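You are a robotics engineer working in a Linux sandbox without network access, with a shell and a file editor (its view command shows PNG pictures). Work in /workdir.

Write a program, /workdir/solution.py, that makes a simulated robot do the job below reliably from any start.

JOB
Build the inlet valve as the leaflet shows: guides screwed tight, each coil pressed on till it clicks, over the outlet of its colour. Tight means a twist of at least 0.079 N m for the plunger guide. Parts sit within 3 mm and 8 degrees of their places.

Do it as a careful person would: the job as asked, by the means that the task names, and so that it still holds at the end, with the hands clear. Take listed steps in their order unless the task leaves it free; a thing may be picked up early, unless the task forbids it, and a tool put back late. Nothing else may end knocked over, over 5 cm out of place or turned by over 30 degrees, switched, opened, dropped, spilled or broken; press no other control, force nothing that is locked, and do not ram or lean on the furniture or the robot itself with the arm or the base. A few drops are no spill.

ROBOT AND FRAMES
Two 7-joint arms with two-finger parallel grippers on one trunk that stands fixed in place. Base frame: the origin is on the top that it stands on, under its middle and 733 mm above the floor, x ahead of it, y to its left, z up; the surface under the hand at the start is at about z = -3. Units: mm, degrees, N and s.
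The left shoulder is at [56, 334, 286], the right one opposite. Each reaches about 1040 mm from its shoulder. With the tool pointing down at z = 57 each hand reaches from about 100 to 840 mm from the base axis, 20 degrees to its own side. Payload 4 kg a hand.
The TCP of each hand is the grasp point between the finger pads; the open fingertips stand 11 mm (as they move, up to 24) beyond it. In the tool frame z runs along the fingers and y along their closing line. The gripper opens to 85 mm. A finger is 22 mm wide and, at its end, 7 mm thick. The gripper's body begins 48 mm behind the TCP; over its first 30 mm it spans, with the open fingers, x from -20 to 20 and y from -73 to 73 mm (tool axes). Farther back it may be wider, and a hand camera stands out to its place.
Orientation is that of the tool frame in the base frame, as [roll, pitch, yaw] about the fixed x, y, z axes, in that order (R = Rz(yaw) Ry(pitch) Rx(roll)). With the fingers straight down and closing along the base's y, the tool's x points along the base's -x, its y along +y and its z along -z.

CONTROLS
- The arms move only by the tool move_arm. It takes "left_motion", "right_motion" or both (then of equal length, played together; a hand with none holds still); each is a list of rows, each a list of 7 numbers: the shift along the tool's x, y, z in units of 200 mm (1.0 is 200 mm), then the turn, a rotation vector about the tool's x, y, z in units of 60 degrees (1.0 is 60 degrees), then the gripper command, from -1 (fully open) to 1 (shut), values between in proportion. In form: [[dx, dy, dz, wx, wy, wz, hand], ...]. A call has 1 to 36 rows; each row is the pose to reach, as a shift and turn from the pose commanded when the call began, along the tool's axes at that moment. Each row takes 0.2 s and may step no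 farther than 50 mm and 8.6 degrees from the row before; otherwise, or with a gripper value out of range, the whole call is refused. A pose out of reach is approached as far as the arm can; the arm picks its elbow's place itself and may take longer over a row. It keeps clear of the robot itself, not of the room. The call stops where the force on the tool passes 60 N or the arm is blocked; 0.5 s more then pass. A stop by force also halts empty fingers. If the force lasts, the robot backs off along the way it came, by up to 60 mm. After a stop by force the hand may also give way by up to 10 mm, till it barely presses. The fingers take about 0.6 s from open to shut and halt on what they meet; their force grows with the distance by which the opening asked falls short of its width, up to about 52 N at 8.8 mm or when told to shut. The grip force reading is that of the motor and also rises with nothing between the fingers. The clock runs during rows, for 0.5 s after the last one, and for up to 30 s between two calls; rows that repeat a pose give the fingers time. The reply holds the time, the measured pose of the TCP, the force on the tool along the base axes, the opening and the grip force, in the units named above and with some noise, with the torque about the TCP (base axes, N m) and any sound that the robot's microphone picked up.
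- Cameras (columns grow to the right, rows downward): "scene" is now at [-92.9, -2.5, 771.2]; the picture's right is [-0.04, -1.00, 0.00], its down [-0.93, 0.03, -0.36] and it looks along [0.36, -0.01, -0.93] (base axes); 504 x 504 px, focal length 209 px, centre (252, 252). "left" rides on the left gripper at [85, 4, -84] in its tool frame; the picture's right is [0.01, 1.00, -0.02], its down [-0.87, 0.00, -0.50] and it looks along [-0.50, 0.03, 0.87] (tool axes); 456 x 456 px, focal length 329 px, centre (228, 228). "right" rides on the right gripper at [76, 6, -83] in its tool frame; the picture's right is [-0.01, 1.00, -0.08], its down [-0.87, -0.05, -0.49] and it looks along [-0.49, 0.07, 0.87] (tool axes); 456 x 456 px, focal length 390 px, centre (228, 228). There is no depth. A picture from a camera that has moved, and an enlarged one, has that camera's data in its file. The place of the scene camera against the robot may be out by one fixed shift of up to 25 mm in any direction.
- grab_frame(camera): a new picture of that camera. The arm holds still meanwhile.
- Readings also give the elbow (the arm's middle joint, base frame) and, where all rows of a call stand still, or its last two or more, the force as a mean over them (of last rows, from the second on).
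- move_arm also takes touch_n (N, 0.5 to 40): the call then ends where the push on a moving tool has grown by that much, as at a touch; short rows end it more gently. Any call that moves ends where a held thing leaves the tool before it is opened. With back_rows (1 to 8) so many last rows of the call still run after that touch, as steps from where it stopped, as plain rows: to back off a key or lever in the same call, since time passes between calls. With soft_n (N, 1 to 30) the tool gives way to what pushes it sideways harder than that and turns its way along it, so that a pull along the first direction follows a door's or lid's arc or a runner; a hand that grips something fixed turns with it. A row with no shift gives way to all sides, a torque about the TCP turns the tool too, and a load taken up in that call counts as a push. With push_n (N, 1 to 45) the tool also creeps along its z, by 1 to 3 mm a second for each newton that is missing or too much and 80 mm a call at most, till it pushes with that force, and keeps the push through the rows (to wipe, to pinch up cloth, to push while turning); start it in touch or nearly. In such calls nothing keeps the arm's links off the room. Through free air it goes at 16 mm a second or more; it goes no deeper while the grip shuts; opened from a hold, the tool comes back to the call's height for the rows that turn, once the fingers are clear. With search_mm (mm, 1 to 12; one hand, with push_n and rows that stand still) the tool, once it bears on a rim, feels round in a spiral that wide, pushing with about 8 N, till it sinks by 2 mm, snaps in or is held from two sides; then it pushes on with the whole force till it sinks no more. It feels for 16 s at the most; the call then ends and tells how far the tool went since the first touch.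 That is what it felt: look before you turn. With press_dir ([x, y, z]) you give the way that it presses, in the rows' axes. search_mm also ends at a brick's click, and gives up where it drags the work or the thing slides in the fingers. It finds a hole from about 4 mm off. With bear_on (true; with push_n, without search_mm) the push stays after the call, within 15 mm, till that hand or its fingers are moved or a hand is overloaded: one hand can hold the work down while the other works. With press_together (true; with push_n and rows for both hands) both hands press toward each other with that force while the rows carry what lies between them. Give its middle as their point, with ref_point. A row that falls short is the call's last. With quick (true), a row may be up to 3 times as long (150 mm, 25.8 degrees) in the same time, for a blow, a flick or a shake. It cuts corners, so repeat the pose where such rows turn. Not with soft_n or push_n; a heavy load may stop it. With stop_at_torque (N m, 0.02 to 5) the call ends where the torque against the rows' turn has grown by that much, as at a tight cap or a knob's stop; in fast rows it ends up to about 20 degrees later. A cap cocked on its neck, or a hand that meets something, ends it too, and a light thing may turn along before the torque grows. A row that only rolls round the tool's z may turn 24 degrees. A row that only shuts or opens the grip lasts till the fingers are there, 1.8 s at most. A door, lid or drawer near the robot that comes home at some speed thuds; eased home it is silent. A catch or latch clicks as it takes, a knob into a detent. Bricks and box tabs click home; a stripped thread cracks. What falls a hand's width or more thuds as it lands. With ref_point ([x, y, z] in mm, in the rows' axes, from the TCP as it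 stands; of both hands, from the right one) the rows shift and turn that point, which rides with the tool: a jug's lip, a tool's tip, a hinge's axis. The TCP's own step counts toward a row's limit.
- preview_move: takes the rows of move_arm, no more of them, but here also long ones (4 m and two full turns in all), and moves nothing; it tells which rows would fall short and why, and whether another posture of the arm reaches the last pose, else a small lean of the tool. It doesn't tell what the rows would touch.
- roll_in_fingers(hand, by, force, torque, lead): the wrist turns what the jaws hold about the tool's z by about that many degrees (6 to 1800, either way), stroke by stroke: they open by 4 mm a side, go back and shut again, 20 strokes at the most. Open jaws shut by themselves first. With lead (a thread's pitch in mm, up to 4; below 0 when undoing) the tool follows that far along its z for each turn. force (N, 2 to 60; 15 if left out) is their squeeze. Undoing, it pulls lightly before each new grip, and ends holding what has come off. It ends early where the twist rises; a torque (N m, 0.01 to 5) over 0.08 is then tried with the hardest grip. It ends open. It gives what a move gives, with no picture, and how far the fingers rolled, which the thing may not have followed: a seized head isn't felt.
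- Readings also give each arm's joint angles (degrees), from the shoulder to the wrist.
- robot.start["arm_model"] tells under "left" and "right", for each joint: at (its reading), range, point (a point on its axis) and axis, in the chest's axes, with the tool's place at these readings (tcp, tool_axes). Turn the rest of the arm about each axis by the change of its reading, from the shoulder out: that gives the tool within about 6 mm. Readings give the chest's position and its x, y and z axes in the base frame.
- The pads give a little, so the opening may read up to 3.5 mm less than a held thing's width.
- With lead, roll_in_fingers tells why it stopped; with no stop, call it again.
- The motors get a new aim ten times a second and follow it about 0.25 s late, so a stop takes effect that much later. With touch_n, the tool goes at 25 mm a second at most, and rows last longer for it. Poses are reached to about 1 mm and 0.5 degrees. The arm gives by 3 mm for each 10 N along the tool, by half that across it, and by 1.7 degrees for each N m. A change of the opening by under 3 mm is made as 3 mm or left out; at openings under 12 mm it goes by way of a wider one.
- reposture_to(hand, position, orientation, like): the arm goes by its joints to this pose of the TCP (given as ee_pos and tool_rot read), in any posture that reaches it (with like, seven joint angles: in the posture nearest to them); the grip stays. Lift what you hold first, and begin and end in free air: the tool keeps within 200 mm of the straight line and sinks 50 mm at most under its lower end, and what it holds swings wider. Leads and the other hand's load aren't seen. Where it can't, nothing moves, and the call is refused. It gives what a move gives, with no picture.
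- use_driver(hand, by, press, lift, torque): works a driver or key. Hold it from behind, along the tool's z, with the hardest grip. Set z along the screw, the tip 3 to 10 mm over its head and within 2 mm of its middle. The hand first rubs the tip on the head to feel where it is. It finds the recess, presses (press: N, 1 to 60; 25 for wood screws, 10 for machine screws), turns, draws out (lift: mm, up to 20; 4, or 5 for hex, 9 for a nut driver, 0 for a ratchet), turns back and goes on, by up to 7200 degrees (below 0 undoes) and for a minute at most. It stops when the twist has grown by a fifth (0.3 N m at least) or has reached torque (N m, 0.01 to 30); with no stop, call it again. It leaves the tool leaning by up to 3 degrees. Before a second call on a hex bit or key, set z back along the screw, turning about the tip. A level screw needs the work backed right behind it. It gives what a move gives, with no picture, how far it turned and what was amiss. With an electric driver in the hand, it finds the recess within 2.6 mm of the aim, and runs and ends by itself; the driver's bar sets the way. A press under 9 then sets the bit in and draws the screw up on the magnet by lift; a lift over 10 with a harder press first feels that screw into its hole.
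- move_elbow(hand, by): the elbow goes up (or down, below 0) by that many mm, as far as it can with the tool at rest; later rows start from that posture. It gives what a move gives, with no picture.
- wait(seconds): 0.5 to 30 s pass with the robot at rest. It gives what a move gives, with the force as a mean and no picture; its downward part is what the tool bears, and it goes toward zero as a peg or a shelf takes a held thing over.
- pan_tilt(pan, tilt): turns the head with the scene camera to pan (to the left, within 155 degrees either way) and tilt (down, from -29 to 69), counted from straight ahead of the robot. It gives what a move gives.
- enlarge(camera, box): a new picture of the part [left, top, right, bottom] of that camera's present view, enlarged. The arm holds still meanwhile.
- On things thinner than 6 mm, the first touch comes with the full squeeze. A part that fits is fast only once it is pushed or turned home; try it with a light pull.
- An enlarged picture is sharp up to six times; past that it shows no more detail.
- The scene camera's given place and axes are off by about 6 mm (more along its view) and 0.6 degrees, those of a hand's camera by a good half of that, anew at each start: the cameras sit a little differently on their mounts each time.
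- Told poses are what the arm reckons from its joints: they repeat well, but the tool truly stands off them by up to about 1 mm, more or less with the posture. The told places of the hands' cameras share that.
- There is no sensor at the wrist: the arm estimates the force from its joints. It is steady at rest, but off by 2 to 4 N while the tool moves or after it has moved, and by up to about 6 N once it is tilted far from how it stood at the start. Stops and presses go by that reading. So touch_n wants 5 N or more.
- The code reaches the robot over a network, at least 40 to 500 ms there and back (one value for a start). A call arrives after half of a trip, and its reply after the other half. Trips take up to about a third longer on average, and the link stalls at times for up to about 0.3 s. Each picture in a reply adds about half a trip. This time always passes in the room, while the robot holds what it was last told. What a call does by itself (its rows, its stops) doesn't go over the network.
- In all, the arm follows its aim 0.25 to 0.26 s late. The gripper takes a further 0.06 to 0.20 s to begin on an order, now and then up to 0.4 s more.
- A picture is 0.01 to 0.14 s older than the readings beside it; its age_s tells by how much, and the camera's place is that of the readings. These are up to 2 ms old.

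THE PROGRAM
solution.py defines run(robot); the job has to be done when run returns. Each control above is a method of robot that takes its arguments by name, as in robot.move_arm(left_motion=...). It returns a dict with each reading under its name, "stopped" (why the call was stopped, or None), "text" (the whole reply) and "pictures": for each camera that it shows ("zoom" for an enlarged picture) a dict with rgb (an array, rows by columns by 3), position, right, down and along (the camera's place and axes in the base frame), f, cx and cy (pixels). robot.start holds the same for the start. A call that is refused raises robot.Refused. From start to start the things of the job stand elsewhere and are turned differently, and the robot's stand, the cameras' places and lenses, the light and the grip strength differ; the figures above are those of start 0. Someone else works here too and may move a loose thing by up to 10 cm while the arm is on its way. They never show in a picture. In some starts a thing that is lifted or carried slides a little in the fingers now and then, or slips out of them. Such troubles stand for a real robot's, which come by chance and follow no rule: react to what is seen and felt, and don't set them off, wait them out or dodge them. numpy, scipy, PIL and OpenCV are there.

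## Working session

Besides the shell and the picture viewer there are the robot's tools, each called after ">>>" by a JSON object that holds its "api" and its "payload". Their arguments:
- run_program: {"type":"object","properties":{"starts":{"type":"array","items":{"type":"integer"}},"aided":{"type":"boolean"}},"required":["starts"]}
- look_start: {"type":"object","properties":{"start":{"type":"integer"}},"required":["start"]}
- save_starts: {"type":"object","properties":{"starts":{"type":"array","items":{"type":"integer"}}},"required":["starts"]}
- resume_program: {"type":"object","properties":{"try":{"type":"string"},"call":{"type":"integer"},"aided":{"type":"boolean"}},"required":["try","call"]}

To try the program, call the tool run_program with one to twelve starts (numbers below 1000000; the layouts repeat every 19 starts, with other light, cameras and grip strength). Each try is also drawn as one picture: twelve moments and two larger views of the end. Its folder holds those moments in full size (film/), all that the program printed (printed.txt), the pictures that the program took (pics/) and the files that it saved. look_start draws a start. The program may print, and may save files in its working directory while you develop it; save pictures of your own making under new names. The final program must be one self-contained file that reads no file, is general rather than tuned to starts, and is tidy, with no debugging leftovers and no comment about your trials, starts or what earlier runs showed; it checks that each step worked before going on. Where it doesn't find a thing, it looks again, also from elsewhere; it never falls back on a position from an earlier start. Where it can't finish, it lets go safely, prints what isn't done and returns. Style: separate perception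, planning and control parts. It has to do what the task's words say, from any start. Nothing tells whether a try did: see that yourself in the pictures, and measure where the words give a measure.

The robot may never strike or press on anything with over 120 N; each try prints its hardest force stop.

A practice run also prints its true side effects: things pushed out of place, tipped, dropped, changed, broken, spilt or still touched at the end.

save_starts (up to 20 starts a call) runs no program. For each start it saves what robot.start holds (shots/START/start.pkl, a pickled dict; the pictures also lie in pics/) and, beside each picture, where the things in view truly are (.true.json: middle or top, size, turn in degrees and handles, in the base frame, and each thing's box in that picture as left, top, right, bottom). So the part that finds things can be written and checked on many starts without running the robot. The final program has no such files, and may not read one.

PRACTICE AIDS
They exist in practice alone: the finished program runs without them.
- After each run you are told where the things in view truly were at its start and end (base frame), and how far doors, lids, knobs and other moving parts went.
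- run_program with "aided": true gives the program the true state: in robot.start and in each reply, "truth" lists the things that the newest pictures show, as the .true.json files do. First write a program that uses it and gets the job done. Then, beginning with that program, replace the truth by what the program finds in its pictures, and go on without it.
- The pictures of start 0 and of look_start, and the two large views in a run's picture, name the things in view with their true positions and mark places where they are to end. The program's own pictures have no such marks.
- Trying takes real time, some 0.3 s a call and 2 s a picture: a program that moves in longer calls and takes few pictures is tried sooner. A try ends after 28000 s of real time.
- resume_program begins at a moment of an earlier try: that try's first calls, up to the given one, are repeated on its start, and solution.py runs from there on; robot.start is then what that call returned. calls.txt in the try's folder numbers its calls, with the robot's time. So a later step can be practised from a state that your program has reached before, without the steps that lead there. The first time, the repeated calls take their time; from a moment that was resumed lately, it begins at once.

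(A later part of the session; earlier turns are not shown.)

View /workdir/runs/046_start214/film.png

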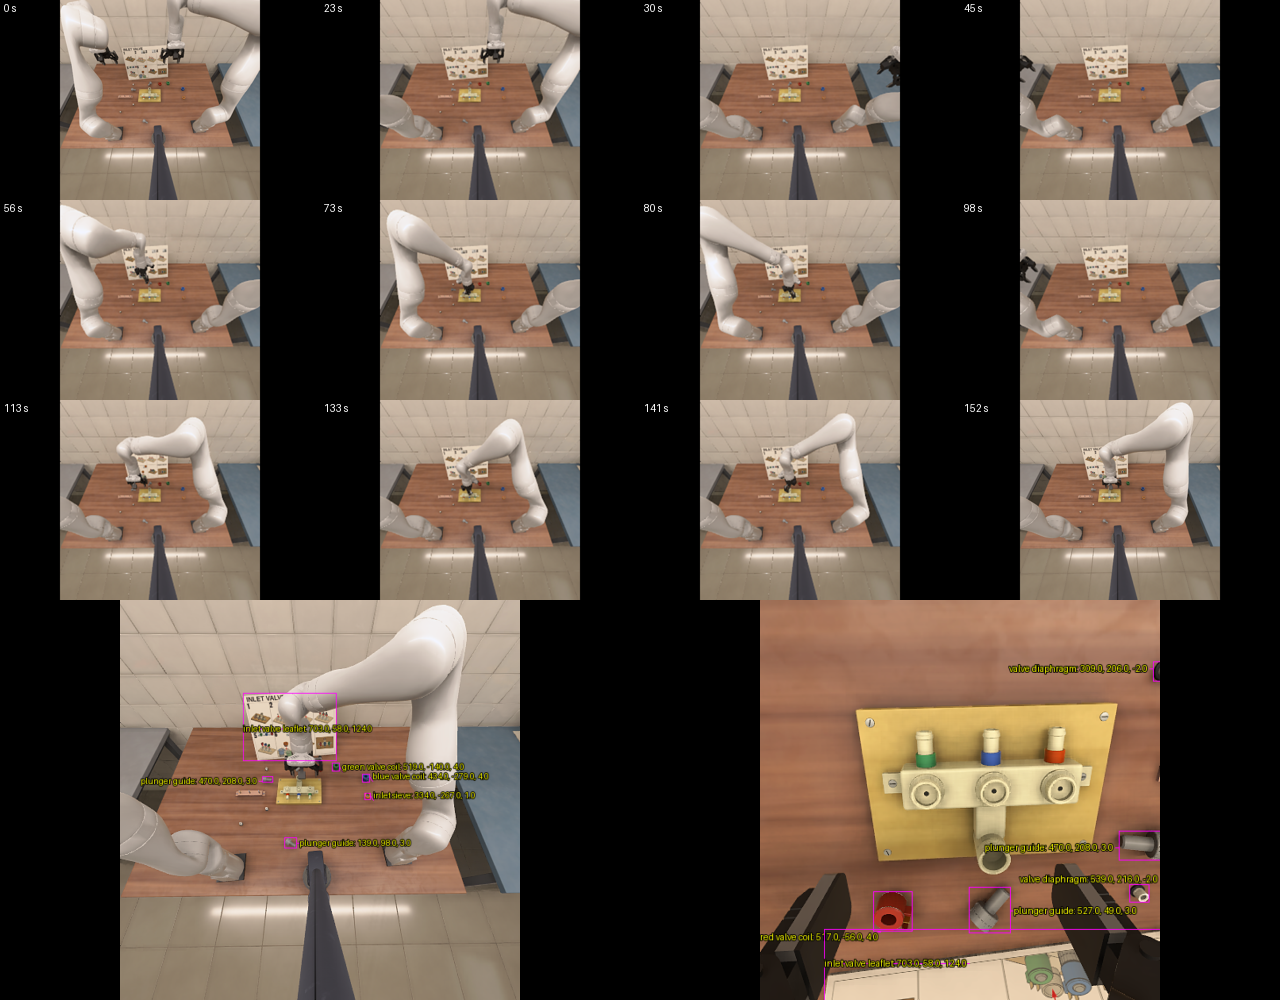

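```bash
cd /workdir && for d in runs/046_start*; do echo $d $(stat -c '%y' $d/solution.py | cut -c12-19) $(stat -c '%y' $d/printed.txt | cut -c12-19) $(stat -c '%y' $d/pics | cut -c12-19) $(wc -l < $d/calls.txt); done; ls runs/046_start214/pics | tail -12; cat runs/046_start214/calls.txt | head -62 | tr '\n' ';'; echo; sed -n 60,112p runs/046_start215/calls.txt | tr '\n' ';'; free -m; nproc; cat /sys/fs/cgroup/memory.max /sys/fs/cgroup/memory.peak /sys/fs/cgroup/memory.events 2>/dev/null; dmesg 2>/dev/null | tail
```

```text
runs/046_start210 17:22:18 17:49:07 17:49:02 908
runs/046_start211 17:22:28 17:39:56 17:39:51 588
runs/046_start212 17:22:06 17:40:27 17:40:21 639
runs/046_start213 17:22:19 17:38:50 17:38:45 585
runs/046_start214 17:22:18 17:22:19 17:24:04 91
runs/046_start215 17:22:06 17:41:09 17:41:03 610
runs/046_start216 17:22:06 17:40:55 17:40:50 579
runs/046_start217 17:22:07 17:39:18 17:39:13 569
runs/046_start218 17:22:17 17:41:12 17:41:08 628
runs/046_start219 17:22:30 17:39:43 17:39:25 602
081_right.json
081_right.png
084_right.json
084_right.png
089_right.json
089_right.png
098_right.json
098_right.png
102_right.json
102_right.png
107_right.json
107_right.png
1 0.1 s grab_frame;2 0.2 s grab_frame;3 1.5 s move_arm;4 17.2 s reposture_to;5 20.1 s reposture_to;6 22.9 s reposture_to;7 24.3 s reposture_to;8 25.3 s move_arm;9 27.5 s reposture_to;10 30.2 s reposture_to;11 33.2 s reposture_to;12 34.5 s reposture_to;13 34.6 s grab_frame;14 34.8 s enlarge;15 34.9 s enlarge;16 35.0 s enlarge;17 35.2 s enlarge;18 35.3 s enlarge;19 35.5 s enlarge;20 35.6 s enlarge;21 35.8 s enlarge;22 35.9 s enlarge;23 36.1 s enlarge;24 36.2 s enlarge;25 36.4 s enlarge;26 45.5 s reposture_to;27 49.3 s reposture_to;28 49.4 s preview_move;29 50.1 s move_arm;30 50.2 s grab_frame;31 50.7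 s preview_move;32 51.9 s move_arm;33 52.0 s grab_frame;34 52.4 s preview_move;35 56.3 s move_arm;36 56.4 s grab_frame;37 64.7 s reposture_to;38 64.8 s preview_move;39 65.6 s move_arm;40 65.7 s grab_frame;41 67.5 s move_arm;42 68.7 s move_arm;43 72.7 s move_arm;44 73.5 s move_arm;45 74.9 s move_arm;46 75.2 s preview_move;47 76.0 s move_arm;48 76.0 s grab_frame;49 76.6 s preview_move;50 80.4 s move_arm;51 80.5 s grab_frame;52 89.0 s reposture_to;53 89.1 s preview_move;54 90.1 s move_arm;55 90.2 s grab_frame;56 91.5 s move_arm;57 92.8 s move_arm;58 94.0 s move_arm;59 98.3 s reposture_to;60 102.2 s reposture_to;61 106.3 s reposture_to;62 110.2 s reposture_to;
60 112.4 s reposture_to;61 117.0 s reposture_to;62 117.2 s preview_move;63 118.2 s move_arm;64 118.4 s grab_frame;65 119.0 s preview_move;66 120.7 s move_arm;67 120.9 s grab_frame;68 121.6 s preview_move;69 125.4 s move_arm;70 125.7 s grab_frame;71 133.2 s reposture_to;72 133.5 s preview_move;73 134.4 s move_arm;74 134.7 s grab_frame;75 136.6 s move_arm;76 138.0 s move_arm;77 142.9 s move_arm;78 143.8 s move_arm;79 145.4 s move_arm;80 145.7 s preview_move;81 146.6 s move_arm;82 146.9 s grab_frame;83 147.6 s preview_move;84 151.6 s move_arm;85 151.8 s grab_frame;86 160.4 s reposture_to;87 160.7 s preview_move;88 161.6 s move_arm;89 161.9 s grab_frame;90 163.6 s move_arm;91 175.5 s move_arm;92 178.2 s move_arm;93 183.1 s reposture_to;94 188.1 s reposture_to;95 191.0 s reposture_to;96 195.5 s reposture_to;97 200.1 s reposture_to;98 200.3 s preview_move;99 201.5 s move_arm;100 201.7 s grab_frame;101 203.4 s enlarge;102 204.3 s preview_move;103 205.3 s move_arm;104 207.0 s move_arm;105 208.2 s move_arm;106 208.4 s enlarge;107 211.8 s move_arm;108 213.5 s move_arm;109 214.9 s move_arm;110 216.2 s move_arm;111 217.8 s move_arm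;112 218.3 s preview_move;               total        used        free      shared  buff/cache   available
Mem:            3984         366        3518          13         347        3618
Swap:              0           0           0
2
```

```bash
cd /workdir && cat src/e_ctrl.py
```

```text
# ======================================================================== control


class Setback(Exception):
    """Something went wrong that may be tried again."""


class Refusal(Setback):
    """A move cannot be made; no harm is done."""


class Missing(Setback):
    """A part was not found anywhere."""


# A fit to a picture that shows nothing of use can fail in its arithmetic; that is a setback like any other.
SETBACKS = (Setback, ArithmeticError, LookupError, ValueError, cv2.error)


class Link:
    """The line to the robot, with its latest readings and the number of clicks that it has heard."""

    def __init__(self, robot):
        self.robot, self.readings, self.clicks = robot, dict(robot.start), 0

    def call(self, control, **arguments):
        try:
            reply = getattr(self.robot, control)(**arguments)
        except self.robot.Refused as refusal:
            raise Refusal(f"{control} was refused: {refusal}") from None
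        self.readings.update(reply)
        self.clicks += any(word in str(reply.get("heard")) for word in ("snap", "click"))
        return reply

    def picture(self, camera, box=None):
        if box is None:
            return self.call("grab_frame", camera=camera)["pictures"][camera]
        return self.call("enlarge", camera=camera, box=[int(edge) for edge in box])["pictures"]["zoom"]

    def table_picture(self):
        """The scene camera's view of the table, put together from enlarged tiles."""
        whole = View.of(self.picture("scene"))
        corners = whole.project([(x, y, 0.0) for x in (-170, 720) for y in (-540, 540)])
        low, high, side = corners.min(axis=0), corners.max(axis=0), round(whole.size[0] * whole.f / 1100.0)
        counts = np.minimum(np.ceil((high - low) / side - 0.2).astype(int), whole.size // side)
        left, top = np.clip(np.rint((low + high - counts * side) / 2), 0, whole.size - counts * side)
        tiles = [[self.picture("scene", np.array([left, top] * 2) + side * np.array([i, j, i + 1, j + 1]))
                  for i in range(counts[0])] for j in range(counts[1])]
        return dict(tiles[0][0], rgb=np.vstack([np.hstack([tile["rgb"] for tile in row]) for row in tiles]))


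@dataclass
class Held:
    """A part between the fingers: its pose in the tool frame and its width there."""
    part: Part
    grip: Pose
    width: float


class Arm:
    """One arm with its hand and its camera."""

    def __init__(self, link, side):
        self.link, self.side, self.chain = link, side, Kinematics(link.readings, side)
        self.bias, self.camera_error = np.zeros(3), ORIGIN
        self.asked, self.held = WIDE_OPEN, None
        self.way_out, self.lost_at, self.trail = None, None, deque(maxlen=5)
        self.lens = View.of(link.picture(side))
        self.mount = self.tool.inverse() @ self.lens.told
        self.parking = self.chain.hanging(105.0 * np.sign(self.chain.base[1]), 290.0, 400.0)

    def _reading(self, name):
        return np.array(self.link.readings[f"{self.side}_{name}"], float)

    @property
    def tool(self):
        return Pose(self._reading("ee_pos") + self.bias,
                    Rotation.from_euler("xyz", self._reading("tool_rot"), degrees=True).as_matrix())

    @property
    def joints(self):
        return self._reading("joint angles")

    @property
    def opening(self):
        return float(self._reading("opening"))

    @property
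    def load(self):
        """The pose of the held part."""
        return self.tool @ self.held.grip

    @property
    def squash(self):
        """The share of its width that a soft part has lost between the fingers."""
        return max(0.0, 1.0 - (self.opening + 0.3) / self.held.width) if self.held.part.kind is DIAPHRAGM else 0.0

    @property
    def is_parked(self):
        return np.abs(self.joints - self.parking)[:4].max() < 15.0

    def bulk(self, q=None):
        tool = self.tool if q is None else self.chain.tool(q)
        return [(self.chain.bulk(self.joints if q is None else q), ORIGIN), (hand_model(round(self.opening)), tool)]

    def is_holding(self):
        return self.held is not None and self.opening > self.asked + 0.8

    def _row(self, pose):
        tool = self.tool
        return [*(tool.to_local(pose.p) / 200.0).tolist(), *(to_rotvec(tool.R.T @ pose.R) / 60.0).tolist(),
                1.0 - 2.0 * self.asked / WIDE_OPEN]

    def _play(self, poses, **options):
        return self._act("move_arm", **{f"{self.side}_motion": [self._row(pose) for pose in poses]}, **options)

    def _act(self, control, **arguments):
        """Carries out a move, makes sure that the load is still there, and tells why the move stopped early."""
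        stopped = self.link.call(control, **arguments)["stopped"]
        if self.held and not self.is_holding():
            name, self.lost_at, self.held = self.held.part.kind.name, self.load.p, None
            raise Setback(f"the {name} slipped out of the fingers")
        return stopped

    def _line(self, goal, step):
        start = self.tool
        count = np.ceil(max(norm(goal.p - start.p) / step, start.turn_to(goal) / 8.0))
        return [start.toward(goal, share) for share in np.linspace(0, 1, int(np.clip(count, 1, 36)) + 1)[1:]]

    def move(self, goal, step=45.0):
        """Moves the tool in a straight line through free air."""
        for _ in range(3):
            stopped = self._play(self._line(goal, step))
            if stopped or norm(self.tool.p - goal.p) < 4.0:
                break
        if stopped or norm(self.tool.p - goal.p) > 8.0:
            raise Setback(f"the {self.side} hand fell short: {stopped or 'out of reach'}")

    def feel(self, goal, force=7.0, step=1.0):
        """Moves the tool slowly toward a pose, and tells whether it touched something on the way."""
        return self._play(self._line(goal, step), touch_n=force) is not None

    def feel_round(self, force, width):
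        """Presses down lightly and circles until what the hand holds sinks in."""
        self._play([self.tool] * 5, push_n=force, press_dir=(self.tool.R.T @ -Z).tolist(), search_mm=width)

    def press_until_click(self, most):
        """Presses ever harder on what lies just under the fingers, and eases off again. Tells whether it clicked."""
        clicks, depth, stopped = self.link.clicks, 0.0, None
        self.feel(self.tool.shifted(-8.0 * Z))
        while self.link.clicks == clicks and self._reading("wrist_force")[2] < most and depth < 36.0 and not stopped:
            rows = self._line(self.tool.shifted(-3.0 * Z), 0.75)
            depth, stopped = depth + 3.0, self._play(rows + 2 * rows[-1:])
        self._play(self._line(self.tool.shifted((depth + 8.0) * Z), 5.0))
        return self.link.clicks > clicks

    def set_opening(self, opening):
        self.asked = float(np.clip(opening, 0.0, WIDE_OPEN))
        self._play([self.tool])

    def open_wide(self):
        if self.asked < WIDE_OPEN and not self.held:
            self.set_opening(WIDE_OPEN)

    def take(self, part, width):
        """Shuts the fingers on a part."""
        self.set_opening(width - part.kind.squeeze)
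        self.held = Held(part, self.tool.inverse() @ part.pose, width)
        if not self.is_holding() or self.opening > width + 3.0:
            self.let_go()
            raise Setback(f"the grip on the {part.kind.name} failed")

    def let_go(self):
        width, self.held = self.held.width, None
        self.set_opening(max(self.opening, width) + 8.0)

    def reaches(self, *poses):
        return "every row is in reach" in self.link.call(
            "preview_move", **{f"{self.side}_motion": [self._row(pose) for pose in poses]})

    def reposture(self, q, halvings=2):
        """Goes to a posture by the joints, in shorter legs where the robot finds no way for the whole."""
        tool = self.chain.tool(q)
        try:
            stopped = self._act("reposture_to", hand=self.side, position=tool.p.tolist(), like=q.tolist(),
                                orientation=Rotation.from_matrix(tool.R).as_euler("xyz", degrees=True).tolist())
        except Refusal:
            if not halvings:
                raise
            for leg in ((self.joints + q) / 2, q):
                self.reposture(leg, halvings - 1)
        else:
            if stopped:
                raise Setback(f"the {self.side} arm was stopped: {stopped}")

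    def withdraw(self, step=25.0):
        """Backs out to where it waited before it came close to something."""
        if self.way_out and norm(self.way_out.p - self.tool.p) > 3.0:
            self.move(Pose(self.way_out.p, self.tool.R), step)
        self.way_out = None

    def screw(self, by, torque):
        """Turns what stands between the fingers along its thread, and tells whether the twist rose to the torque."""
        reply = self.link.call("roll_in_fingers", hand=self.side, by=by, force=30, torque=torque,
                               lead=THREAD_LEAD if by > 0 else -THREAD_LEAD)
        self.asked = self.opening
        return "rose to the torque" in str(reply["stopped"])

    def look(self, cover=(), point=None, around=0.0):
        """The camera's whole view or, where a point is given, a close-up of so many mm around it."""
        lens, box = self.lens, None
        if point is not None:
            lens.camera = self.tool @ self.mount @ self.camera_error
            half = min(around * lens.pixels_per_mm(point), lens.size[0] / 2)
            corner = np.floor(np.clip(lens.project(point), half, lens.size - half) - half)
            box = [*corner, *(corner + np.floor(2 * half))]
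        view = View.of(self.link.picture(self.side, box))
        if box and view.pixels_per_mm(point) > CLOSE_UP:
            view = view.shrunk(round(view.size[0] * CLOSE_UP / view.pixels_per_mm(point)))
        view.told = view.told.shifted(self.bias)
        view.camera = view.told @ self.camera_error
        view.cover = [(hand_model(round(self.opening - 2.0), False), self.tool), *cover]
        return view


class Driver:
    """Brings the arms to the poses that the planner chose."""

    def __init__(self, planner):
        self.planner = planner

    def go(self, plan):
        """Takes the plan's arm to its waiting pose; the other arm makes way unless it holds a part."""
        arm, option, other = plan.arm, plan.option, self.planner.other(plan.arm)
        if not other.held:
            try:
                self.park(other)
            except Refusal:
                self.park(arm)
                self.park(other)
        arm.way_out = None
        try:
            if not (self.planner.can_go_straight(plan) and arm.reaches(option.waiting, option.tool)):
                if route := self.planner.low_route(plan):
                    self._follow(arm, route)
                else:
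                    self._swing(arm, self.planner.raised(arm, plan.joints))
                if not arm.reaches(option.waiting, option.tool):
                    raise Refusal(f"the {arm.side} hand cannot reach its goal")
            arm.move(option.waiting)
        except Setback:
            self.planner.failed.append(plan)
            raise
        arm.way_out = option.waiting

    def go_any(self, plans):
        """Follows the first of some plans whose waiting pose can be reached. Returns that plan, or None."""
        for plan in islice(plans, 8):
            with suppress(Refusal):
                self.go(plan)
                return plan
        return None

    def park(self, arm):
        if not arm.is_parked:
            arm.withdraw()
            self._swing(arm, np.append(arm.parking[:6], np.clip(arm.joints[6], -120.0, 120.0)))

    def _swing(self, arm, goal):
        arm.way_out = None
        rise = arm.chain.tool(self.planner.raised(arm, arm.joints)).p - arm.chain.tool(arm.joints).p
        if rise[2] > 5.0:
            arm.trail.append(arm.joints)
            arm.move(arm.tool.shifted(rise))
        route = self.planner.route(arm, goal)
        if route is None:
            raise Refusal(f"there is no free way for the {arm.side} arm")
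        self._follow(arm, route)

    def _follow(self, arm, route):
        for q in route:
            arm.reposture(q)
            arm.trail.append(arm.joints)


def tuck_away(arm):
    """Parks an arm before the scene is known: high up, and swinging close to its base."""
    if arm.tool.p[2] < 380.0:
        arm.move(arm.tool.shifted((390.0 - arm.tool.p[2]) * Z))
    for heading in (0.0, 45.0, 90.0):
        arm.reposture(arm.chain.hanging(heading * np.sign(arm.chain.base[1]), 210.0, 400.0))
    arm.reposture(arm.parking)
```

```bash
cd /workdir && cat src/f_job.py
```

```text
# ======================================================================== the job


@dataclass(eq=False)
class Step:
    """One part to be fitted, and its place in the valve's frame."""
    kind: Kind
    colour: str
    place: np.ndarray
    name: str


def leaflet_steps(colours):
    """The steps in the leaflet's order, given the colour of each seat's outlet."""
    return [Step(kind, colour if kind is COIL else "plain", seat, f"{kind.name} over the {colour} outlet")
            for kind in (DIAPHRAGM, PLUNGER, GUIDE, COIL) for seat, colour in zip(SEATS, colours)
            ] + [Step(SIEVE, "orange", INLET, "sieve in the inlet")]


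class Surveyor:
    """Moves the cameras about to learn where things are."""
    GRID = np.indices((19, 25, 1)).reshape(3, -1).T * 45.0 + (-135.0, -540.0, 0.0)

    def __init__(self, link, arms):
        self.link, self.arms = link, arms
        self.scene_view, self.scene_error = None, ORIGIN
        self.scene = self._find_fixtures()
        self.planner = Planner(self.scene, arms)
        self.driver = Driver(self.planner)

    def _robot(self):
        return [thing for arm in self.arms for thing in arm.bulk()]

    def _find_fixtures(self):
        for head in (None, (0.0, 65.0), (25.0, 60.0), (-25.0, 60.0)):
            if head:
                self.link.call("pan_tilt", pan=head[0], tilt=head[1])
            view = self.scene_view = View.of(self.link.table_picture())
            view.cover = self._robot() + [(MAST, ORIGIN)]
            valve, _ = find_fixture(view, VALVE, Pose.flat(300, 0, -4, 0), 500.0, range(0, 360, 4))
            valve, share = fit_pose(view, VALVE, valve, (20, 20, 30), (1, 1, 5), **COARSE)
            if share > 0.5:
                rise = (-4.0 - valve.p[2]) * Z
                view.camera, valve = view.camera.shifted(rise), Pose.flat(*(valve.p + rise), valve.yaw)
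                view.cover.append((VALVE, valve))
                leaflet, share = find_fixture(view, LEAFLET, valve.nudged((220, 0, 0), (0, 0, 0)), 220.0,
                                              range(-20, 21, 2), LEAFLET_LEAN)
                if share > 0.3:
                    return Scene(valve, leaflet)
        raise Setback("the valve and its leaflet were not found")

    def calibrate(self):
        """Learns the errors of all cameras on the valve. Returns the colours of its outlets."""
        scene, view, guess = self.scene, self.scene_view, self.scene.valve
        views = [view for arm in self.arms for view in self._calibrate_hand(arm)]
        seen, _ = fit_pose(view, VALVE, guess, (10, 10, 10), (0.1, 0.1, 2), **COARSE)
        correction = scene.valve @ seen.inverse()
        self.scene_error = view.told.inverse() @ correction @ view.camera
        view.camera = view.told @ self.scene_error
        view.cover = self._robot_when(view) + [(VALVE, scene.valve), (MAST, ORIGIN)]
        scene.leaflet, _ = fit_pose(view, LEAFLET, correction @ scene.leaflet, (10, 10, 0), (0, 0, 3), **COARSE)
        view.cover.append((LEAFLET_BULK, scene.leaflet))
        scene.rack, _ = find_fixture(view, RACK, scene.valve, 450.0, range(0, 180, 4))
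        self._survey(view)
        return outlet_colours(views, scene.valve)

    def _robot_when(self, view):
        return [thing for arm in self.arms for thing in arm.bulk(arm.parking)]

    def _calibrate_hand(self, arm):
        scene, sightings, valve, level = self.scene, [], self.scene.valve, None
        for height, asides in ((270.0, [0.0]), (190.0, [70.0, -70.0, 0.0]), (105.0, [0.0, 35.0, -35.0])):
            if height < 150.0:
                level = self._touch_seat(arm, valve) - SEAT_RIM
                arm.camera_error, valve = hand_eye(sightings, valve, level)
            yaws = list(range(0, 360, 120 if sightings else 30))
            for aside in asides:
                options = [Option(valve @ Pose(height * Z, turn(Z, yaw) @ DOWN) @ Pose(aside * Y)) for yaw in yaws]
                plan = self.planner.best(options, [arm])
                if plan is None:
                    continue
                yaws.pop(options.index(plan.option))
                self.driver.go(plan)
                view = arm.look()
                seen, share = find_near(view, VALVE, valve, 15.0 if sightings else 60.0)
                if share > 0.45:
                    level = level if sightings else seen.p[2]
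                    sightings.append((view, seen))
                    arm.camera_error, valve = hand_eye(sightings, valve, level)
            if len(sightings) < len(asides):
                raise Setback(f"the {arm.side} camera did not find the valve")
        if arm is self.arms[0]:
            scene.valve = valve
        arm.bias = scene.valve.p - valve.p
        arm.move(arm.tool.shifted(60.0 * Z))
        for view, _ in sightings:
            view.camera = view.told.shifted(arm.bias) @ arm.camera_error
        return [view for view, _ in sightings]

    def _touch_seat(self, arm, valve):
        """The height of the middle seat's rim, felt with the fingertips."""
        arm.set_opening(14.0)
        rim = Pose(valve.p + (SEAT_RIM + fingertip(14.0)) * Z, arm.tool.R)
        arm.move(rim.shifted(24.0 * Z))
        if not arm.feel(rim.shifted(-24.0 * Z), 5.0, 1.4):
            raise Setback("the valve was not felt where it was seen")
        height = arm.tool.p[2] - fingertip(14.0)
        arm.move(arm.tool.shifted(35.0 * Z))
        arm.set_opening(WIDE_OPEN)
        return height

    def survey(self):
        """Looks over the whole table with the arms out of the way."""
        for arm in self.arms:
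            self.driver.park(arm)
        view = View.of(self.link.table_picture())
        view.camera = view.told @ self.scene_error
        self._survey(view)

    def _survey(self, view):
        scene = self.scene
        view.cover = self._robot_when(view) + scene.tall_things()
        finder = PartFinder(view, scene, WORK_LOW, WORK_HIGH, 1.2)
        grid = self.GRID + scene.table * Z
        grid = grid[np.all([model.distance(at.to_local(grid + 5.0 * Z)) > 3.0 for model, at in scene.things()], axis=0)]
        scene.unseen = grid
        scene.bare = grid[finder.shows(grid, 35.0, bare=True) & (norm(grid - scene.valve.p) < 350.0)]
        scene.take_in(finder)

    def inspect(self, arm, point, around=None):
        """Updates the scene near a point from where the hand is: as far as its camera sees, or so many mm around."""
        cover = self.scene.tall_things() + self._robot_seen_by(arm)
        view = arm.look(cover, point, around) if around else arm.look(cover)
        self.scene.take_in(PartFinder(view, self.scene, point[:2] - 130.0, point[:2] + 130.0, 1.5))

    def close_up(self, arm, kind, pose):
        """A hand's enlarged view of where a part is thought to be."""
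        cover = self.scene.fixtures() + self._robot_seen_by(arm)
        return arm.look(cover, kind.middle(pose), kind.model.radius + 12.0)

    def _robot_seen_by(self, arm):
        return self.planner.other(arm).bulk() + [(arm.chain.pedestal, ORIGIN)]

    def approach(self, point, distance, unlike=()):
        """Brings an empty hand's camera to where it sees a point. Returns that arm, or None where none can."""
        busy = [thing for arm in self.arms if arm.held for thing in arm.bulk()]
        blocking = self.scene.tall_things() + busy + [(arm.chain.pedestal, ORIGIN) for arm in self.arms]
        options, free = viewpoints(point, distance, blocking, unlike), [arm for arm in self.arms if not arm.held]
        plan = self.driver.go_any(self.planner.plans(options, free, beside=busy, least=10.0))
        if plan is None:
            return None
        plan.arm.open_wide()
        return plan.arm

    def search(self, step):
        """Yields the parts that may be a step's, again and again, looking ever more thoroughly as they prove false."""
        for lead in self._looks(step):
            if lead:
                yield [lead]
            yield from islice(iter(lambda: self.scene.wanted(step), []), 6)
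        self.scene.mistaken.clear()

    def _looks(self, step):
        """Looks over the whole table, and with a hand's camera wherever the part may be hidden.

        After each look it yields what it has made out at the spot that it went to see, if anything.
        """
        yield
        for patience in (6, 50):
            self.survey()
            yield
            if step.kind is PLUNGER:
                self._visit(self.scene.rack.p, 80.0)
                yield
            for spot, part in islice(self.scene.leads(step), patience):
                self._visit(spot, 80.0 if part else None)
                yield self.scene.suppose(step, spot)

    def _visit(self, spot, around):
        with suppress(Setback):
            if arm := self.approach(spot, 280.0):
                self.inspect(arm, spot, around)

    def measure(self, arm, kind, pose, reach, tolerance=np.inf, least=0.0):
        """The exact pose of a part that is not held, and the share of its edges that show there.

        The given arm looks first. One clear view does if the part's top is within `tolerance` of where it was
        expected. Else, if it shows the share `least` at least, further views tell how the part lies.
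        """
        seen, fits = [], [(pose, 0.0)]
        while len(seen) < 3 and best_of(fits)[0][1] < CLEAR and (not seen or seen[0][1] >= least):
            if seen or arm is None:
                arm = self.approach(pose.advanced(kind.length).p, 190.0, [view for view, _ in seen])
            if arm is None:
                break
            view = self.close_up(arm, kind, pose)
            level, share = refine_resting(view, kind, pose, reach)
            if norm(level.advanced(kind.length).p - pose.advanced(kind.length).p) < tolerance:
                fits.append((level, share))
            if seen and best_of(fits)[0][1] < CLEAR:
                turned, both = refine_freely(view, best_of(seen)[0][0], kind, level)
                sunk, sight = kind.lowest(pose) - kind.lowest(turned), view.camera.p - turned.p
                if sunk < 3.0:
                    fits.append((turned.shifted(max(sunk, 0.0) * sight / sight[2]), both))
            seen.append((view, share))
        return best_of(fits)[0]

    def examine(self, step, arm=None):
        """Looks at a step's place, first with the given arm, and notes what it finds there.

        Returns the height of the part's foot where it sits straight in its place, or else None.
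        """
        scene, kind = self.scene, step.kind
        home = scene.valve @ Pose(step.place + kind.home * Z)
        part = Part(kind, step.colour, home, 2.0)
        scene.note_fitted(step, None)
        scene.loose = [other for other in scene.loose if norm(other.middle - part.middle) > 12.0]
        try:
            part.pose, share = self.measure(arm, kind, home, 2.0, 0.8)
        except Setback:
            scene.note_fitted(step, kind.stop)
            raise
        if share < LIKELY:
            return None
        *aside, rise = home.to_local(part.pose.p)
        askew = part.pose.turn_to(home) if kind.terminals else angle_between(part.pose.axis, Z)
        if kind.home + rise > kind.stop + 2.2 or norm(np.array(aside)) > 2.5 or askew > 7.0:
            scene.loose.append(part)
            return None
        scene.note_fitted(step, kind.home + rise)
        return kind.home + rise


class Builder:
    """Fetches the parts and fits them."""
    TRIES = 12

    def __init__(self, surveyor, steps):
        self.surveyor, self.link, self.arms = surveyor, surveyor.link, surveyor.arms
        self.scene, self.planner, self.driver = surveyor.scene, surveyor.planner, surveyor.driver
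        self.steps, self.done, self.fast = steps, set(), set()

    def build(self):
        """Works through the steps in their order. Returns those that could not be done."""
        setbacks = Counter()
        while (left := [step for step in self.steps if step not in self.done]) and setbacks[left[0]] < self.TRIES:
            try:
                if not self._clear_up(left[0]):
                    self._do(left[0])
            except SETBACKS as setback:
                print(f"{left[0].name}: {setback}")
                setbacks[left[0]] += self.TRIES // 2 if isinstance(setback, Missing) else 1
        for arm in 2 * self.arms:
            with suppress(*SETBACKS):
                self._empty_hands()
            with suppress(*SETBACKS):
                self.driver.park(arm)
        return left

    def _do(self, step):
        arm = None
        if step not in self.scene.fitted:
            arm = self._fetch(step)
            self._insert(arm, step)
        if step.kind in (GUIDE, COIL) and step not in self.fast:
            arm = self._tighten(step, arm) if step.kind is GUIDE else self._press_on(step)
        self._empty_hands()
        height = self.surveyor.examine(step, arm)
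        if height is None or height > step.kind.home + 2.0:
            self.fast.discard(step)
            raise Setback("the part does not sit as it should")
        self.done.add(step)

    def _empty_hands(self):
        """Gets both hands into free air, with nothing in them."""
        for arm in sorted(self.arms, key=lambda arm: arm.held is not None):
            arm.withdraw()
            if arm.held:
                self._put_down(arm)

    def _clear_up(self, step):
        """Deals with what a setback has left behind. Tells whether a part had fallen."""
        self._empty_hands()
        falls = [arm.lost_at for arm in self.arms if arm.lost_at is not None]
        if not falls:
            return False
        self.scene.last_fall = falls[0]
        self.scene.mistaken.clear()
        self.surveyor.survey()
        begun = [other for other in self.steps if other in self.done or other is step]
        for place in (*SEATS, INLET):
            if norm((self.scene.valve.to_local(falls[0]) - place)[:2]) < 60.0:
                self._check_stack([other for other in begun if other.place is place])
        for arm in self.arms:
            arm.lost_at = None
        return True

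    def _check_stack(self, stack):
        """Looks at the parts of one place from the top down, until one is seen there. The others must be done again."""
        for step in reversed(stack):
            if step in self.fast or self.surveyor.examine(step) is not None:
                return
            self.done.discard(step)
            if any(norm((self.scene.valve.to_local(part.middle) - step.place)[:2]) < 15.0 for part in self.scene.loose):
                return

    # ---- fetching

    def _fetch(self, step):
        """Returns an arm that holds the step's part by its top."""
        for _ in range(3):
            arm = self._pick(step)
            if angle_between(arm.held.grip.axis, -Z) > 47.0 and abs(arm.held.grip.axis[1]) < 0.5:
                arm = self._hand_over(arm)
            if any(self._insertions(arm, step)):
                return arm
            self._put_down(arm)
        raise Setback("no grip on the part lets the hand reach the valve")

    def _pick(self, step):
        for wanted in self.surveyor.search(step):
            if arm := self._lift(*self._choose(wanted)):
                return arm
        raise Missing(f"no {step.kind.name} was found that could be gripped")

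    def _lift(self, part, plan, make_room=True):
        """Takes up a part. Returns the arm, or None where the part is not there, out of reach, or had to be freed."""
        arm = self._come_near(part, plan)
        part, share = self._look_closely(arm, part) if arm else (part, 0.0)
        plan = self.planner.best(grasps(part), self.arms, but=part) if share > LIKELY else None
        if plan is None:
            self.scene.dismiss(part)
            return None
        if make_room and (neighbours := self.planner.in_the_way(plan, part)):
            self._lift(*self._choose(neighbours), make_room=False)
            self._empty_hands()
            return None
        arm = self._close_in(plan)
        pose, still = refine_resting(self.surveyor.close_up(arm, part.kind, part.pose), part.kind, part.pose, 1.5)
        if still < 0.6 * share:
            self.planner.failed.append(plan)
            raise Setback(f"the {part.kind.name} is no longer where it was seen")
        self._grip(plan, part, (part.kind.middle(pose) - part.middle) * looks_down(plan.option.tool))
        self.scene.forget(part)
        arm.move(arm.tool.shifted(12.0 * Z), 5.0)
        arm.withdraw()
        return arm

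    def _choose(self, wanted):
        """The wanted part that is surest and easiest to take, and a plan for that if there is one."""
        plans = {part: self.planner.best(grasps(part), self.arms, but=part) for part in wanted}
        return min(plans.items(), key=lambda pair: (pair[1].cost if pair[1] else 100.0) - 30.0 * pair[0].score)

    def _come_near(self, part, plan):
        """Brings a hand to where it sees a part well, if possible where it will wait to grip it. Returns that arm."""
        arm = None if plan and looks_down(plan.option.tool) else self.surveyor.approach(part.middle, 230.0)
        if arm or not plan:
            return arm
        self.driver.go(plan)
        plan.arm.open_wide()
        return plan.arm

    def _look_closely(self, arm, expected):
        """The part that is found where one was expected, with its exact pose, and the share of its edges seen."""
        self.surveyor.inspect(arm, expected.middle)
        part = self.scene.suppose(expected, expected.middle)
        stands_out = part is not None and (part.tilt > 45.0 or self.scene.rise_at(part.middle) != RACK_TOP)
        if part is None:
            self.scene.loose.append(part := expected)
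        pose, share = self.surveyor.measure(arm, part.kind, part.pose, 5.0, least=0.0 if stands_out else FAINT)
        if share > LIKELY:
            part.pose = pose
        return part, share

    def _close_in(self, plan):
        """Brings the fingers to just short of a grasp. Returns the arm."""
        self.driver.go(plan)
        plan.arm.set_opening(plan.option.opening)
        plan.arm.move(plan.option.tool.advanced(-38.0))
        return plan.arm

    def _grip(self, plan, part, shift):
        """Takes a part that has turned out to lie a little off the place for which the grasp was planned."""
        arm, tool = plan.arm, plan.option.tool.shifted(shift)
        part.pose = part.pose.shifted(shift)
        if arm.feel(tool.advanced(-5.0), 8.0, 3.0) or (arm.feel(tool, 8.0) and norm(arm.tool.p - tool.p) > 2.0):
            self.planner.failed.append(plan)
            raise Setback(f"the fingers met something beside the {part.kind.name}")
        arm.take(part, plan.option.closed)

    def _see_load(self, arm):
        """A hand's own close-up of the part that it holds, the part's pose there, and the share of its edges seen."""
        kind = arm.held.part.kind
        view = self.surveyor.close_up(arm, kind, arm.load)
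        return view, *refine_held(view, kind, arm.load, arm.tool, arm.squash)

    def _confirm(self, helper, kind, view, pose, share):
        """A held part's pose as one view showed it, corrected by what the other hand's camera sees of it."""
        corrected, seen = refine_by_two(view, self.surveyor.close_up(helper, kind, pose), kind, pose)
        if seen < FAINT and share < CLEAR:
            raise Setback(f"the {kind.name} is not seen between the fingers")
        return pose if seen < FAINT else corrected

    def _measure_load(self, arm, in_doubt):
        """Measures how the part lies in the fingers, in doubt or where it seems to have slid with both cameras.

        Tells whether it lay about as was thought.
        """
        kind, was = arm.held.part.kind, arm.load
        view, pose, share = self._see_load(arm)
        if in_doubt or share < LIKELY or norm(kind.middle(pose) - kind.middle(was)) > 1.7 or pose.turn_to(was) > 4.0:
            if helper := self.surveyor.approach(pose.p, 200.0, [view]):
                pose = self._confirm(helper, kind, view, pose, share)
                self.driver.park(helper)
            elif share < FAINT:
                raise Setback(f"the {kind.name} is not seen between the fingers")
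        arm.held.grip = arm.tool.inverse() @ pose
        return norm(pose.p - was.p) < 4.0 and pose.turn_to(was) < 5.0

    def _hand_over(self, giver):
        """Passes a part to the other hand, which takes it by its top. Returns the arm that then holds it."""
        taker, kind = self.planner.other(giver), giver.held.part.kind

        def taking(pose, q=None):
            return self.planner.best(end_grasps(kind, pose, leans=(0,)), [taker], beside=giver.bulk(q))

        def needed(plan):
            if plan is None:
                raise Setback("the hands cannot meet")
            return plan

        shown = self.planner.plans(presentations(giver.held, np.sign(taker.chain.base[1])), [giver], least=20.0)
        showing = self.driver.go_any(plan for plan in islice(shown, 30)
                                     if taking(plan.option.tool @ giver.held.grip, self.planner.arrival(plan)))
        if showing is None:
            return giver
        giver.move(showing.option.tool)
        view, pose, share = self._see_load(giver)
        self.driver.go(needed(taking(pose)))
        taker.open_wide()
        pose = self._confirm(taker, kind, view, pose, share)
        giver.held.grip, plan = giver.tool.inverse() @ pose, needed(taking(pose))
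        self._close_in(plan)
        self._grip(plan, replace(giver.held.part, pose=pose), ORIGIN.p)
        giver.let_go()
        giver.withdraw()
        self.driver.park(giver)
        return taker

    def _put_down(self, arm):
        """Sets the held part down on a bare spot."""
        room = self.planner.gaps(self.scene.bare[:, None] + 10.0 * Z, 0.0, self.scene.things())
        spots = sorted(self.scene.bare[room >= self.planner.FAR], key=lambda spot: norm(spot - (340.0, 0.0, 0.0)))
        plan = self.driver.go_any(self.planner.plans(set_downs(arm.held, spots[:12]), [arm]))
        if plan is None:
            raise Setback("there is no spot to put the part down")
        arm.move(plan.option.tool.shifted(14.0 * Z))
        arm.feel(plan.option.tool.shifted(-4.0 * Z), 5.0, 0.7)
        self.scene.loose.append(replace(arm.held.part, pose=plan.option.tool @ arm.held.grip, score=2.0))
        arm.let_go()
        arm.withdraw()

    # ---- fitting

    def _insertions(self, arm, step):
        """The plans by which an arm can fit the part that it holds."""
        if angle_between(arm.held.grip.axis, -Z) > 25.0:
            return []
        spins = (0,) if step.kind.terminals else range(0, 360, 15)
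        targets = [self.scene.valve @ Pose(step.place + step.kind.home * Z, turn(Z, spin)) for spin in spins]
        return self.planner.plans(placings(arm.held, targets, step.kind.entry - step.kind.home + 55.0), [arm])

    def _insert(self, arm, step):
        """Lowers the held part into its place and lets go of it."""
        clicks = self.link.clicks
        for attempt in range(4):
            if not self.driver.go_any(self._insertions(arm, step)):
                raise Setback(f"the {step.kind.name} cannot be fitted as it lies in the fingers")
            if self._lower(arm, step, in_doubt=attempt > 0):
                break
            arm.withdraw()
        else:
            raise Setback("the part does not go into its place")
        if step.kind is COIL and self.link.clicks > clicks:
            self.fast.add(step)
        arm.let_go()
        self.scene.note_fitted(step, step.kind.stop)

    def _lower(self, arm, step, in_doubt):
        """Aims the held part at its place and feels its way in. Tells whether it went all the way down."""
        kind, valve = step.kind, self.scene.valve
        place = valve.to_world(step.place)

        def tool_for(height):
            spin = valve.yaw if kind.terminals else arm.load.yaw
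            return Pose.flat(*(place + height * Z), spin) @ arm.held.grip.inverse()

        def short_by():
            return arm.load.p[2] - place[2] - kind.stop

        arm.move(tool_for(kind.entry + 18.0), 25.0)
        if not self._measure_load(arm, in_doubt):
            return False
        place = self._see_place(arm, step)
        for rise in (8.0, 2.0):
            arm.feel(tool_for(kind.entry + rise), step=2.0)
        arm.feel(tool_for(kind.stop - 3.5))
        if abs(short_by()) < 1.5:
            return True
        if short_by() > 0.0:
            arm.feel_round(8.0, 2.5)
        view, pose, _ = self._see_load(arm)
        seated = place + np.outer(kind.stop + kind.length / 2 - np.array([0.0, 1.5, 3.0]), Z)
        misses = norm(view.on_plane(view.project(kind.middle(pose)), seated[:, 2:]) - seated)
        return short_by() < 3.0 and misses.min() < 1.8

    def _see_place(self, arm, step):
        """Where the hand that hovers over a step's place sees that place."""
        scene, cover = self.scene, [(step.kind.model, arm.load)]
        valve, share = fit_pose(arm.look(cover), scene.assembly, scene.valve, (1, 1, 0), (0, 0, 0), spacing=1.2)
        place = (valve if share > FAINT else scene.valve).to_world(step.place)
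        if step.kind is PLUNGER:
            socket = Pose(place + DIAPHRAGM.home * Z)
            view = arm.look(cover + [(MANIFOLD, scene.valve)], DIAPHRAGM.middle(socket), 16.0)
            seen, share = refine_resting(view, DIAPHRAGM, socket, 0.8)
            if share > LIKELY and norm(seen.p - socket.p) < 1.2:
                return place + seen.p - socket.p
        return place

    def _come_over(self, step, tips, spins, opening):
        """Brings an empty hand over a fitted part, to lower its fingertips to a height. Returns the plan."""
        self._empty_hands()
        at = step.place + (tips + fingertip(opening)) * Z
        options = [Option(self.scene.valve @ Pose(at, turn(Z, spin) @ DOWN), 0.0, 70.0 * Z, opening, opening)
                   for spin in spins]
        plan = self.driver.go_any(self.planner.plans(options, self.arms))
        if plan is None:
            raise Setback(f"no hand can reach the {step.kind.name}")
        plan.arm.set_opening(opening)
        return plan

    def _tighten(self, step, arm):
        """Screws a guide down until the twist is well over what counts as tight. Returns the arm that did it."""
        tips = GUIDE.stop + GUIDE.hold
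        arm = arm or self._come_over(step, tips, range(0, 360, 30), GUIDE.width + 8.0).arm
        around = self.scene.valve.to_world(step.place + (tips + fingertip(GUIDE.width)) * Z)
        arm.feel(Pose(around, swing(arm.tool.axis, -Z) @ arm.tool.R), 8.0, 3.0)
        if not any(arm.screw(1080, 2.0 * TIGHT) for _ in range(2)):
            self._loosen(step)
            raise Setback("the guide does not take its thread")
        self.fast.add(step)
        return arm

    def _press_on(self, step):
        """Presses on a coil's top with the fingertips until it clicks. Returns the arm that did it."""
        plan = self._come_over(step, COIL.stop + COIL.length + 4.0, (0, 180), GUIDE.width + 3.0)
        plan.arm.move(plan.option.tool, 15.0)
        clicked = plan.arm.press_until_click(50.0)
        plan.arm.set_opening(COIL.width + 8.0)
        if not clicked:
            self._loosen(step)
            raise Setback("the coil did not click")
        self.fast.add(step)
        return plan.arm

    def _loosen(self, step):
        """Counts a part that sits in the valve as a loose one, to be taken out and fitted anew."""
        self.scene.note_fitted(step, None)
        pose = self.scene.valve @ Pose(step.place + step.kind.stop * Z)
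        self.scene.loose.append(Part(step.kind, step.colour, pose, 2.0))


def run(robot):
    link = Link(robot)
    arms = [Arm(link, side) for side in SIDES]
    try:
        for arm in arms:
            tuck_away(arm)
        surveyor = Surveyor(link, arms)
        steps = leaflet_steps(surveyor.calibrate())
    except SETBACKS as setback:
        print(f"Not done: the whole valve ({setback}).")
        return
    left = Builder(surveyor, steps).build()
    print("Not done: " + ", ".join(step.name for step in left) + "." if left else "The valve is built.")
```

```bash
cd /workdir && cat dev/build.py; ls dev; sed -n 1,60p src/a_head.py
```

```text
"""build.py [final | extra files...]: concatenates src into solution.py"""
import sys
names=('a_head','b_shapes','b2_kit','c_core','c2_find','d_kin','d2_plan','e_ctrl','f_job')
s=''.join(open(f'/workdir/src/{n}.py').read() for n in names)
if sys.argv[1:]!=['final']:
    for f in ['debug']+sys.argv[1:]: s+='\n\n'+open(f'/workdir/dev/{f}.py').read()
compile(s,'solution.py','exec'); open('/workdir/solution.py','w').write(s); print(s.count('\n'),'lines')
import ast,builtins,re
core=''.join(open(f'/workdir/src/{n}.py').read() for n in names)
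t=ast.parse(core); st=set(dir(builtins)); ld=set(); at=set(); df=set()
for n in ast.walk(t):
    if isinstance(n,ast.Name): (ld if isinstance(n.ctx,ast.Load) else st).add(n.id)
    elif isinstance(n,(ast.FunctionDef,ast.ClassDef)): st.add(n.name); df.add(n.name)
    elif isinstance(n,ast.arg): st.add(n.arg)
    elif isinstance(n,ast.alias): st.add(n.asname or n.name)
    elif isinstance(n,ast.Attribute): at.add(n.attr)
print('undefined',ld-st,'unused',st-ld-at-set(dir(builtins))-{'run','_','__init__','__post_init__','__matmul__'},'long',sum(len(l)>120 for l in core.split('\n')))
b_part.py
b_rack.py
b_valve.py
base.py
base2.py
build.py
bundle.py
cal0.pkl
cal0.py
cal1.pkl
debug.py
drop.py
ed.py
ends.py
env.py
f.sh
f100.jpg
f101.jpg
f102.jpg
f103.jpg
f104.jpg
f105.jpg
f106.jpg
f107.jpg
f108.jpg
f109.jpg
f110.jpg
f111.jpg
f112.jpg
f113.jpg
f95.jpg
f96.jpg
f97.jpg
f98.jpg
f99.jpg
gr.py
lg.sh
lv.py
m.png
m2.png
mc.sh
mock.py
models0.py
mont.py
orbit.py
ov.py
ov0.png
ov1.png
ov2.png
ov3.png
p1.py
p10.py
p11.py
p12.py
p13.py
p2.py
p3.py
p4.py
p5.py
p6.py
p7.py
p8.py
p9.py
res.py
s.sh
seq.py
shape.py
short.py
show.py
st.py
t_corner.py
t_down.py
t_find.py
t_fix.py
t_free.py
t_free2.py
t_grasp.py
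t_help.py
t_hp.py
t_kin.py
t_leaf.py
t_mc.py
t_parts.py
t_plan.py
t_rack.py
t_rp.py
t_sal.py
t_thr.py
t_two.py
t_way.py
t_way2.py
tools.py
vote.py
vote2.py
"""Builds the inlet valve: diaphragms, plungers, guides, coils and the sieve, in the leaflet's order.

Parts of the program: geometry, models, perception, planning, control and the job itself.
Lengths are in mm, angles in degrees, and poses in the robot's base frame unless noted.
"""
from collections import Counter, deque
from contextlib import suppress
from dataclasses import dataclass, field, replace
from functools import cached_property, lru_cache, reduce
from itertools import islice, permutations, product

import cv2
import numpy as np
from scipy import ndimage
from scipy.linalg import eigvalsh
from scipy.optimize import least_squares
from scipy.sparse.csgraph import dijkstra
from scipy.spatial.transform import Rotation

# ======================================================================== geometry

X, Y, Z = np.eye(3)
DOWN = np.diag([-1.0, 1.0, -1.0])
SIDES = ("left", "right")


def norm(v):
    return np.sqrt(np.einsum("...i,...i", v, v))


def unit(v):
    return np.asarray(v, float) / np.maximum(norm(v), 1e-9)[..., None]


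def wrap(angle):
    return (angle + 180.0) % 360.0 - 180.0


def turn(axis, angle):
    """Rotation matrices about a unit axis, one for each angle."""
    a = np.radians(angle)[..., None, None]
    k = np.cross(np.eye(3), axis)
    return np.eye(3) + np.sin(a) * k + (1.0 - np.cos(a)) * (k @ k)


def from_rotvec(vector):
    return Rotation.from_rotvec(vector, degrees=True).as_matrix()


def to_rotvec(matrix):
    return Rotation.from_matrix(matrix).as_rotvec(degrees=True)


def angle_between(a, b):
    return np.degrees(np.arccos(np.clip(np.sum(unit(a) * unit(b), axis=-1), -1.0, 1.0)))


def swing(a, b):
    """The shortest rotation that takes direction a to direction b."""
    axis = np.cross(a, b)
```

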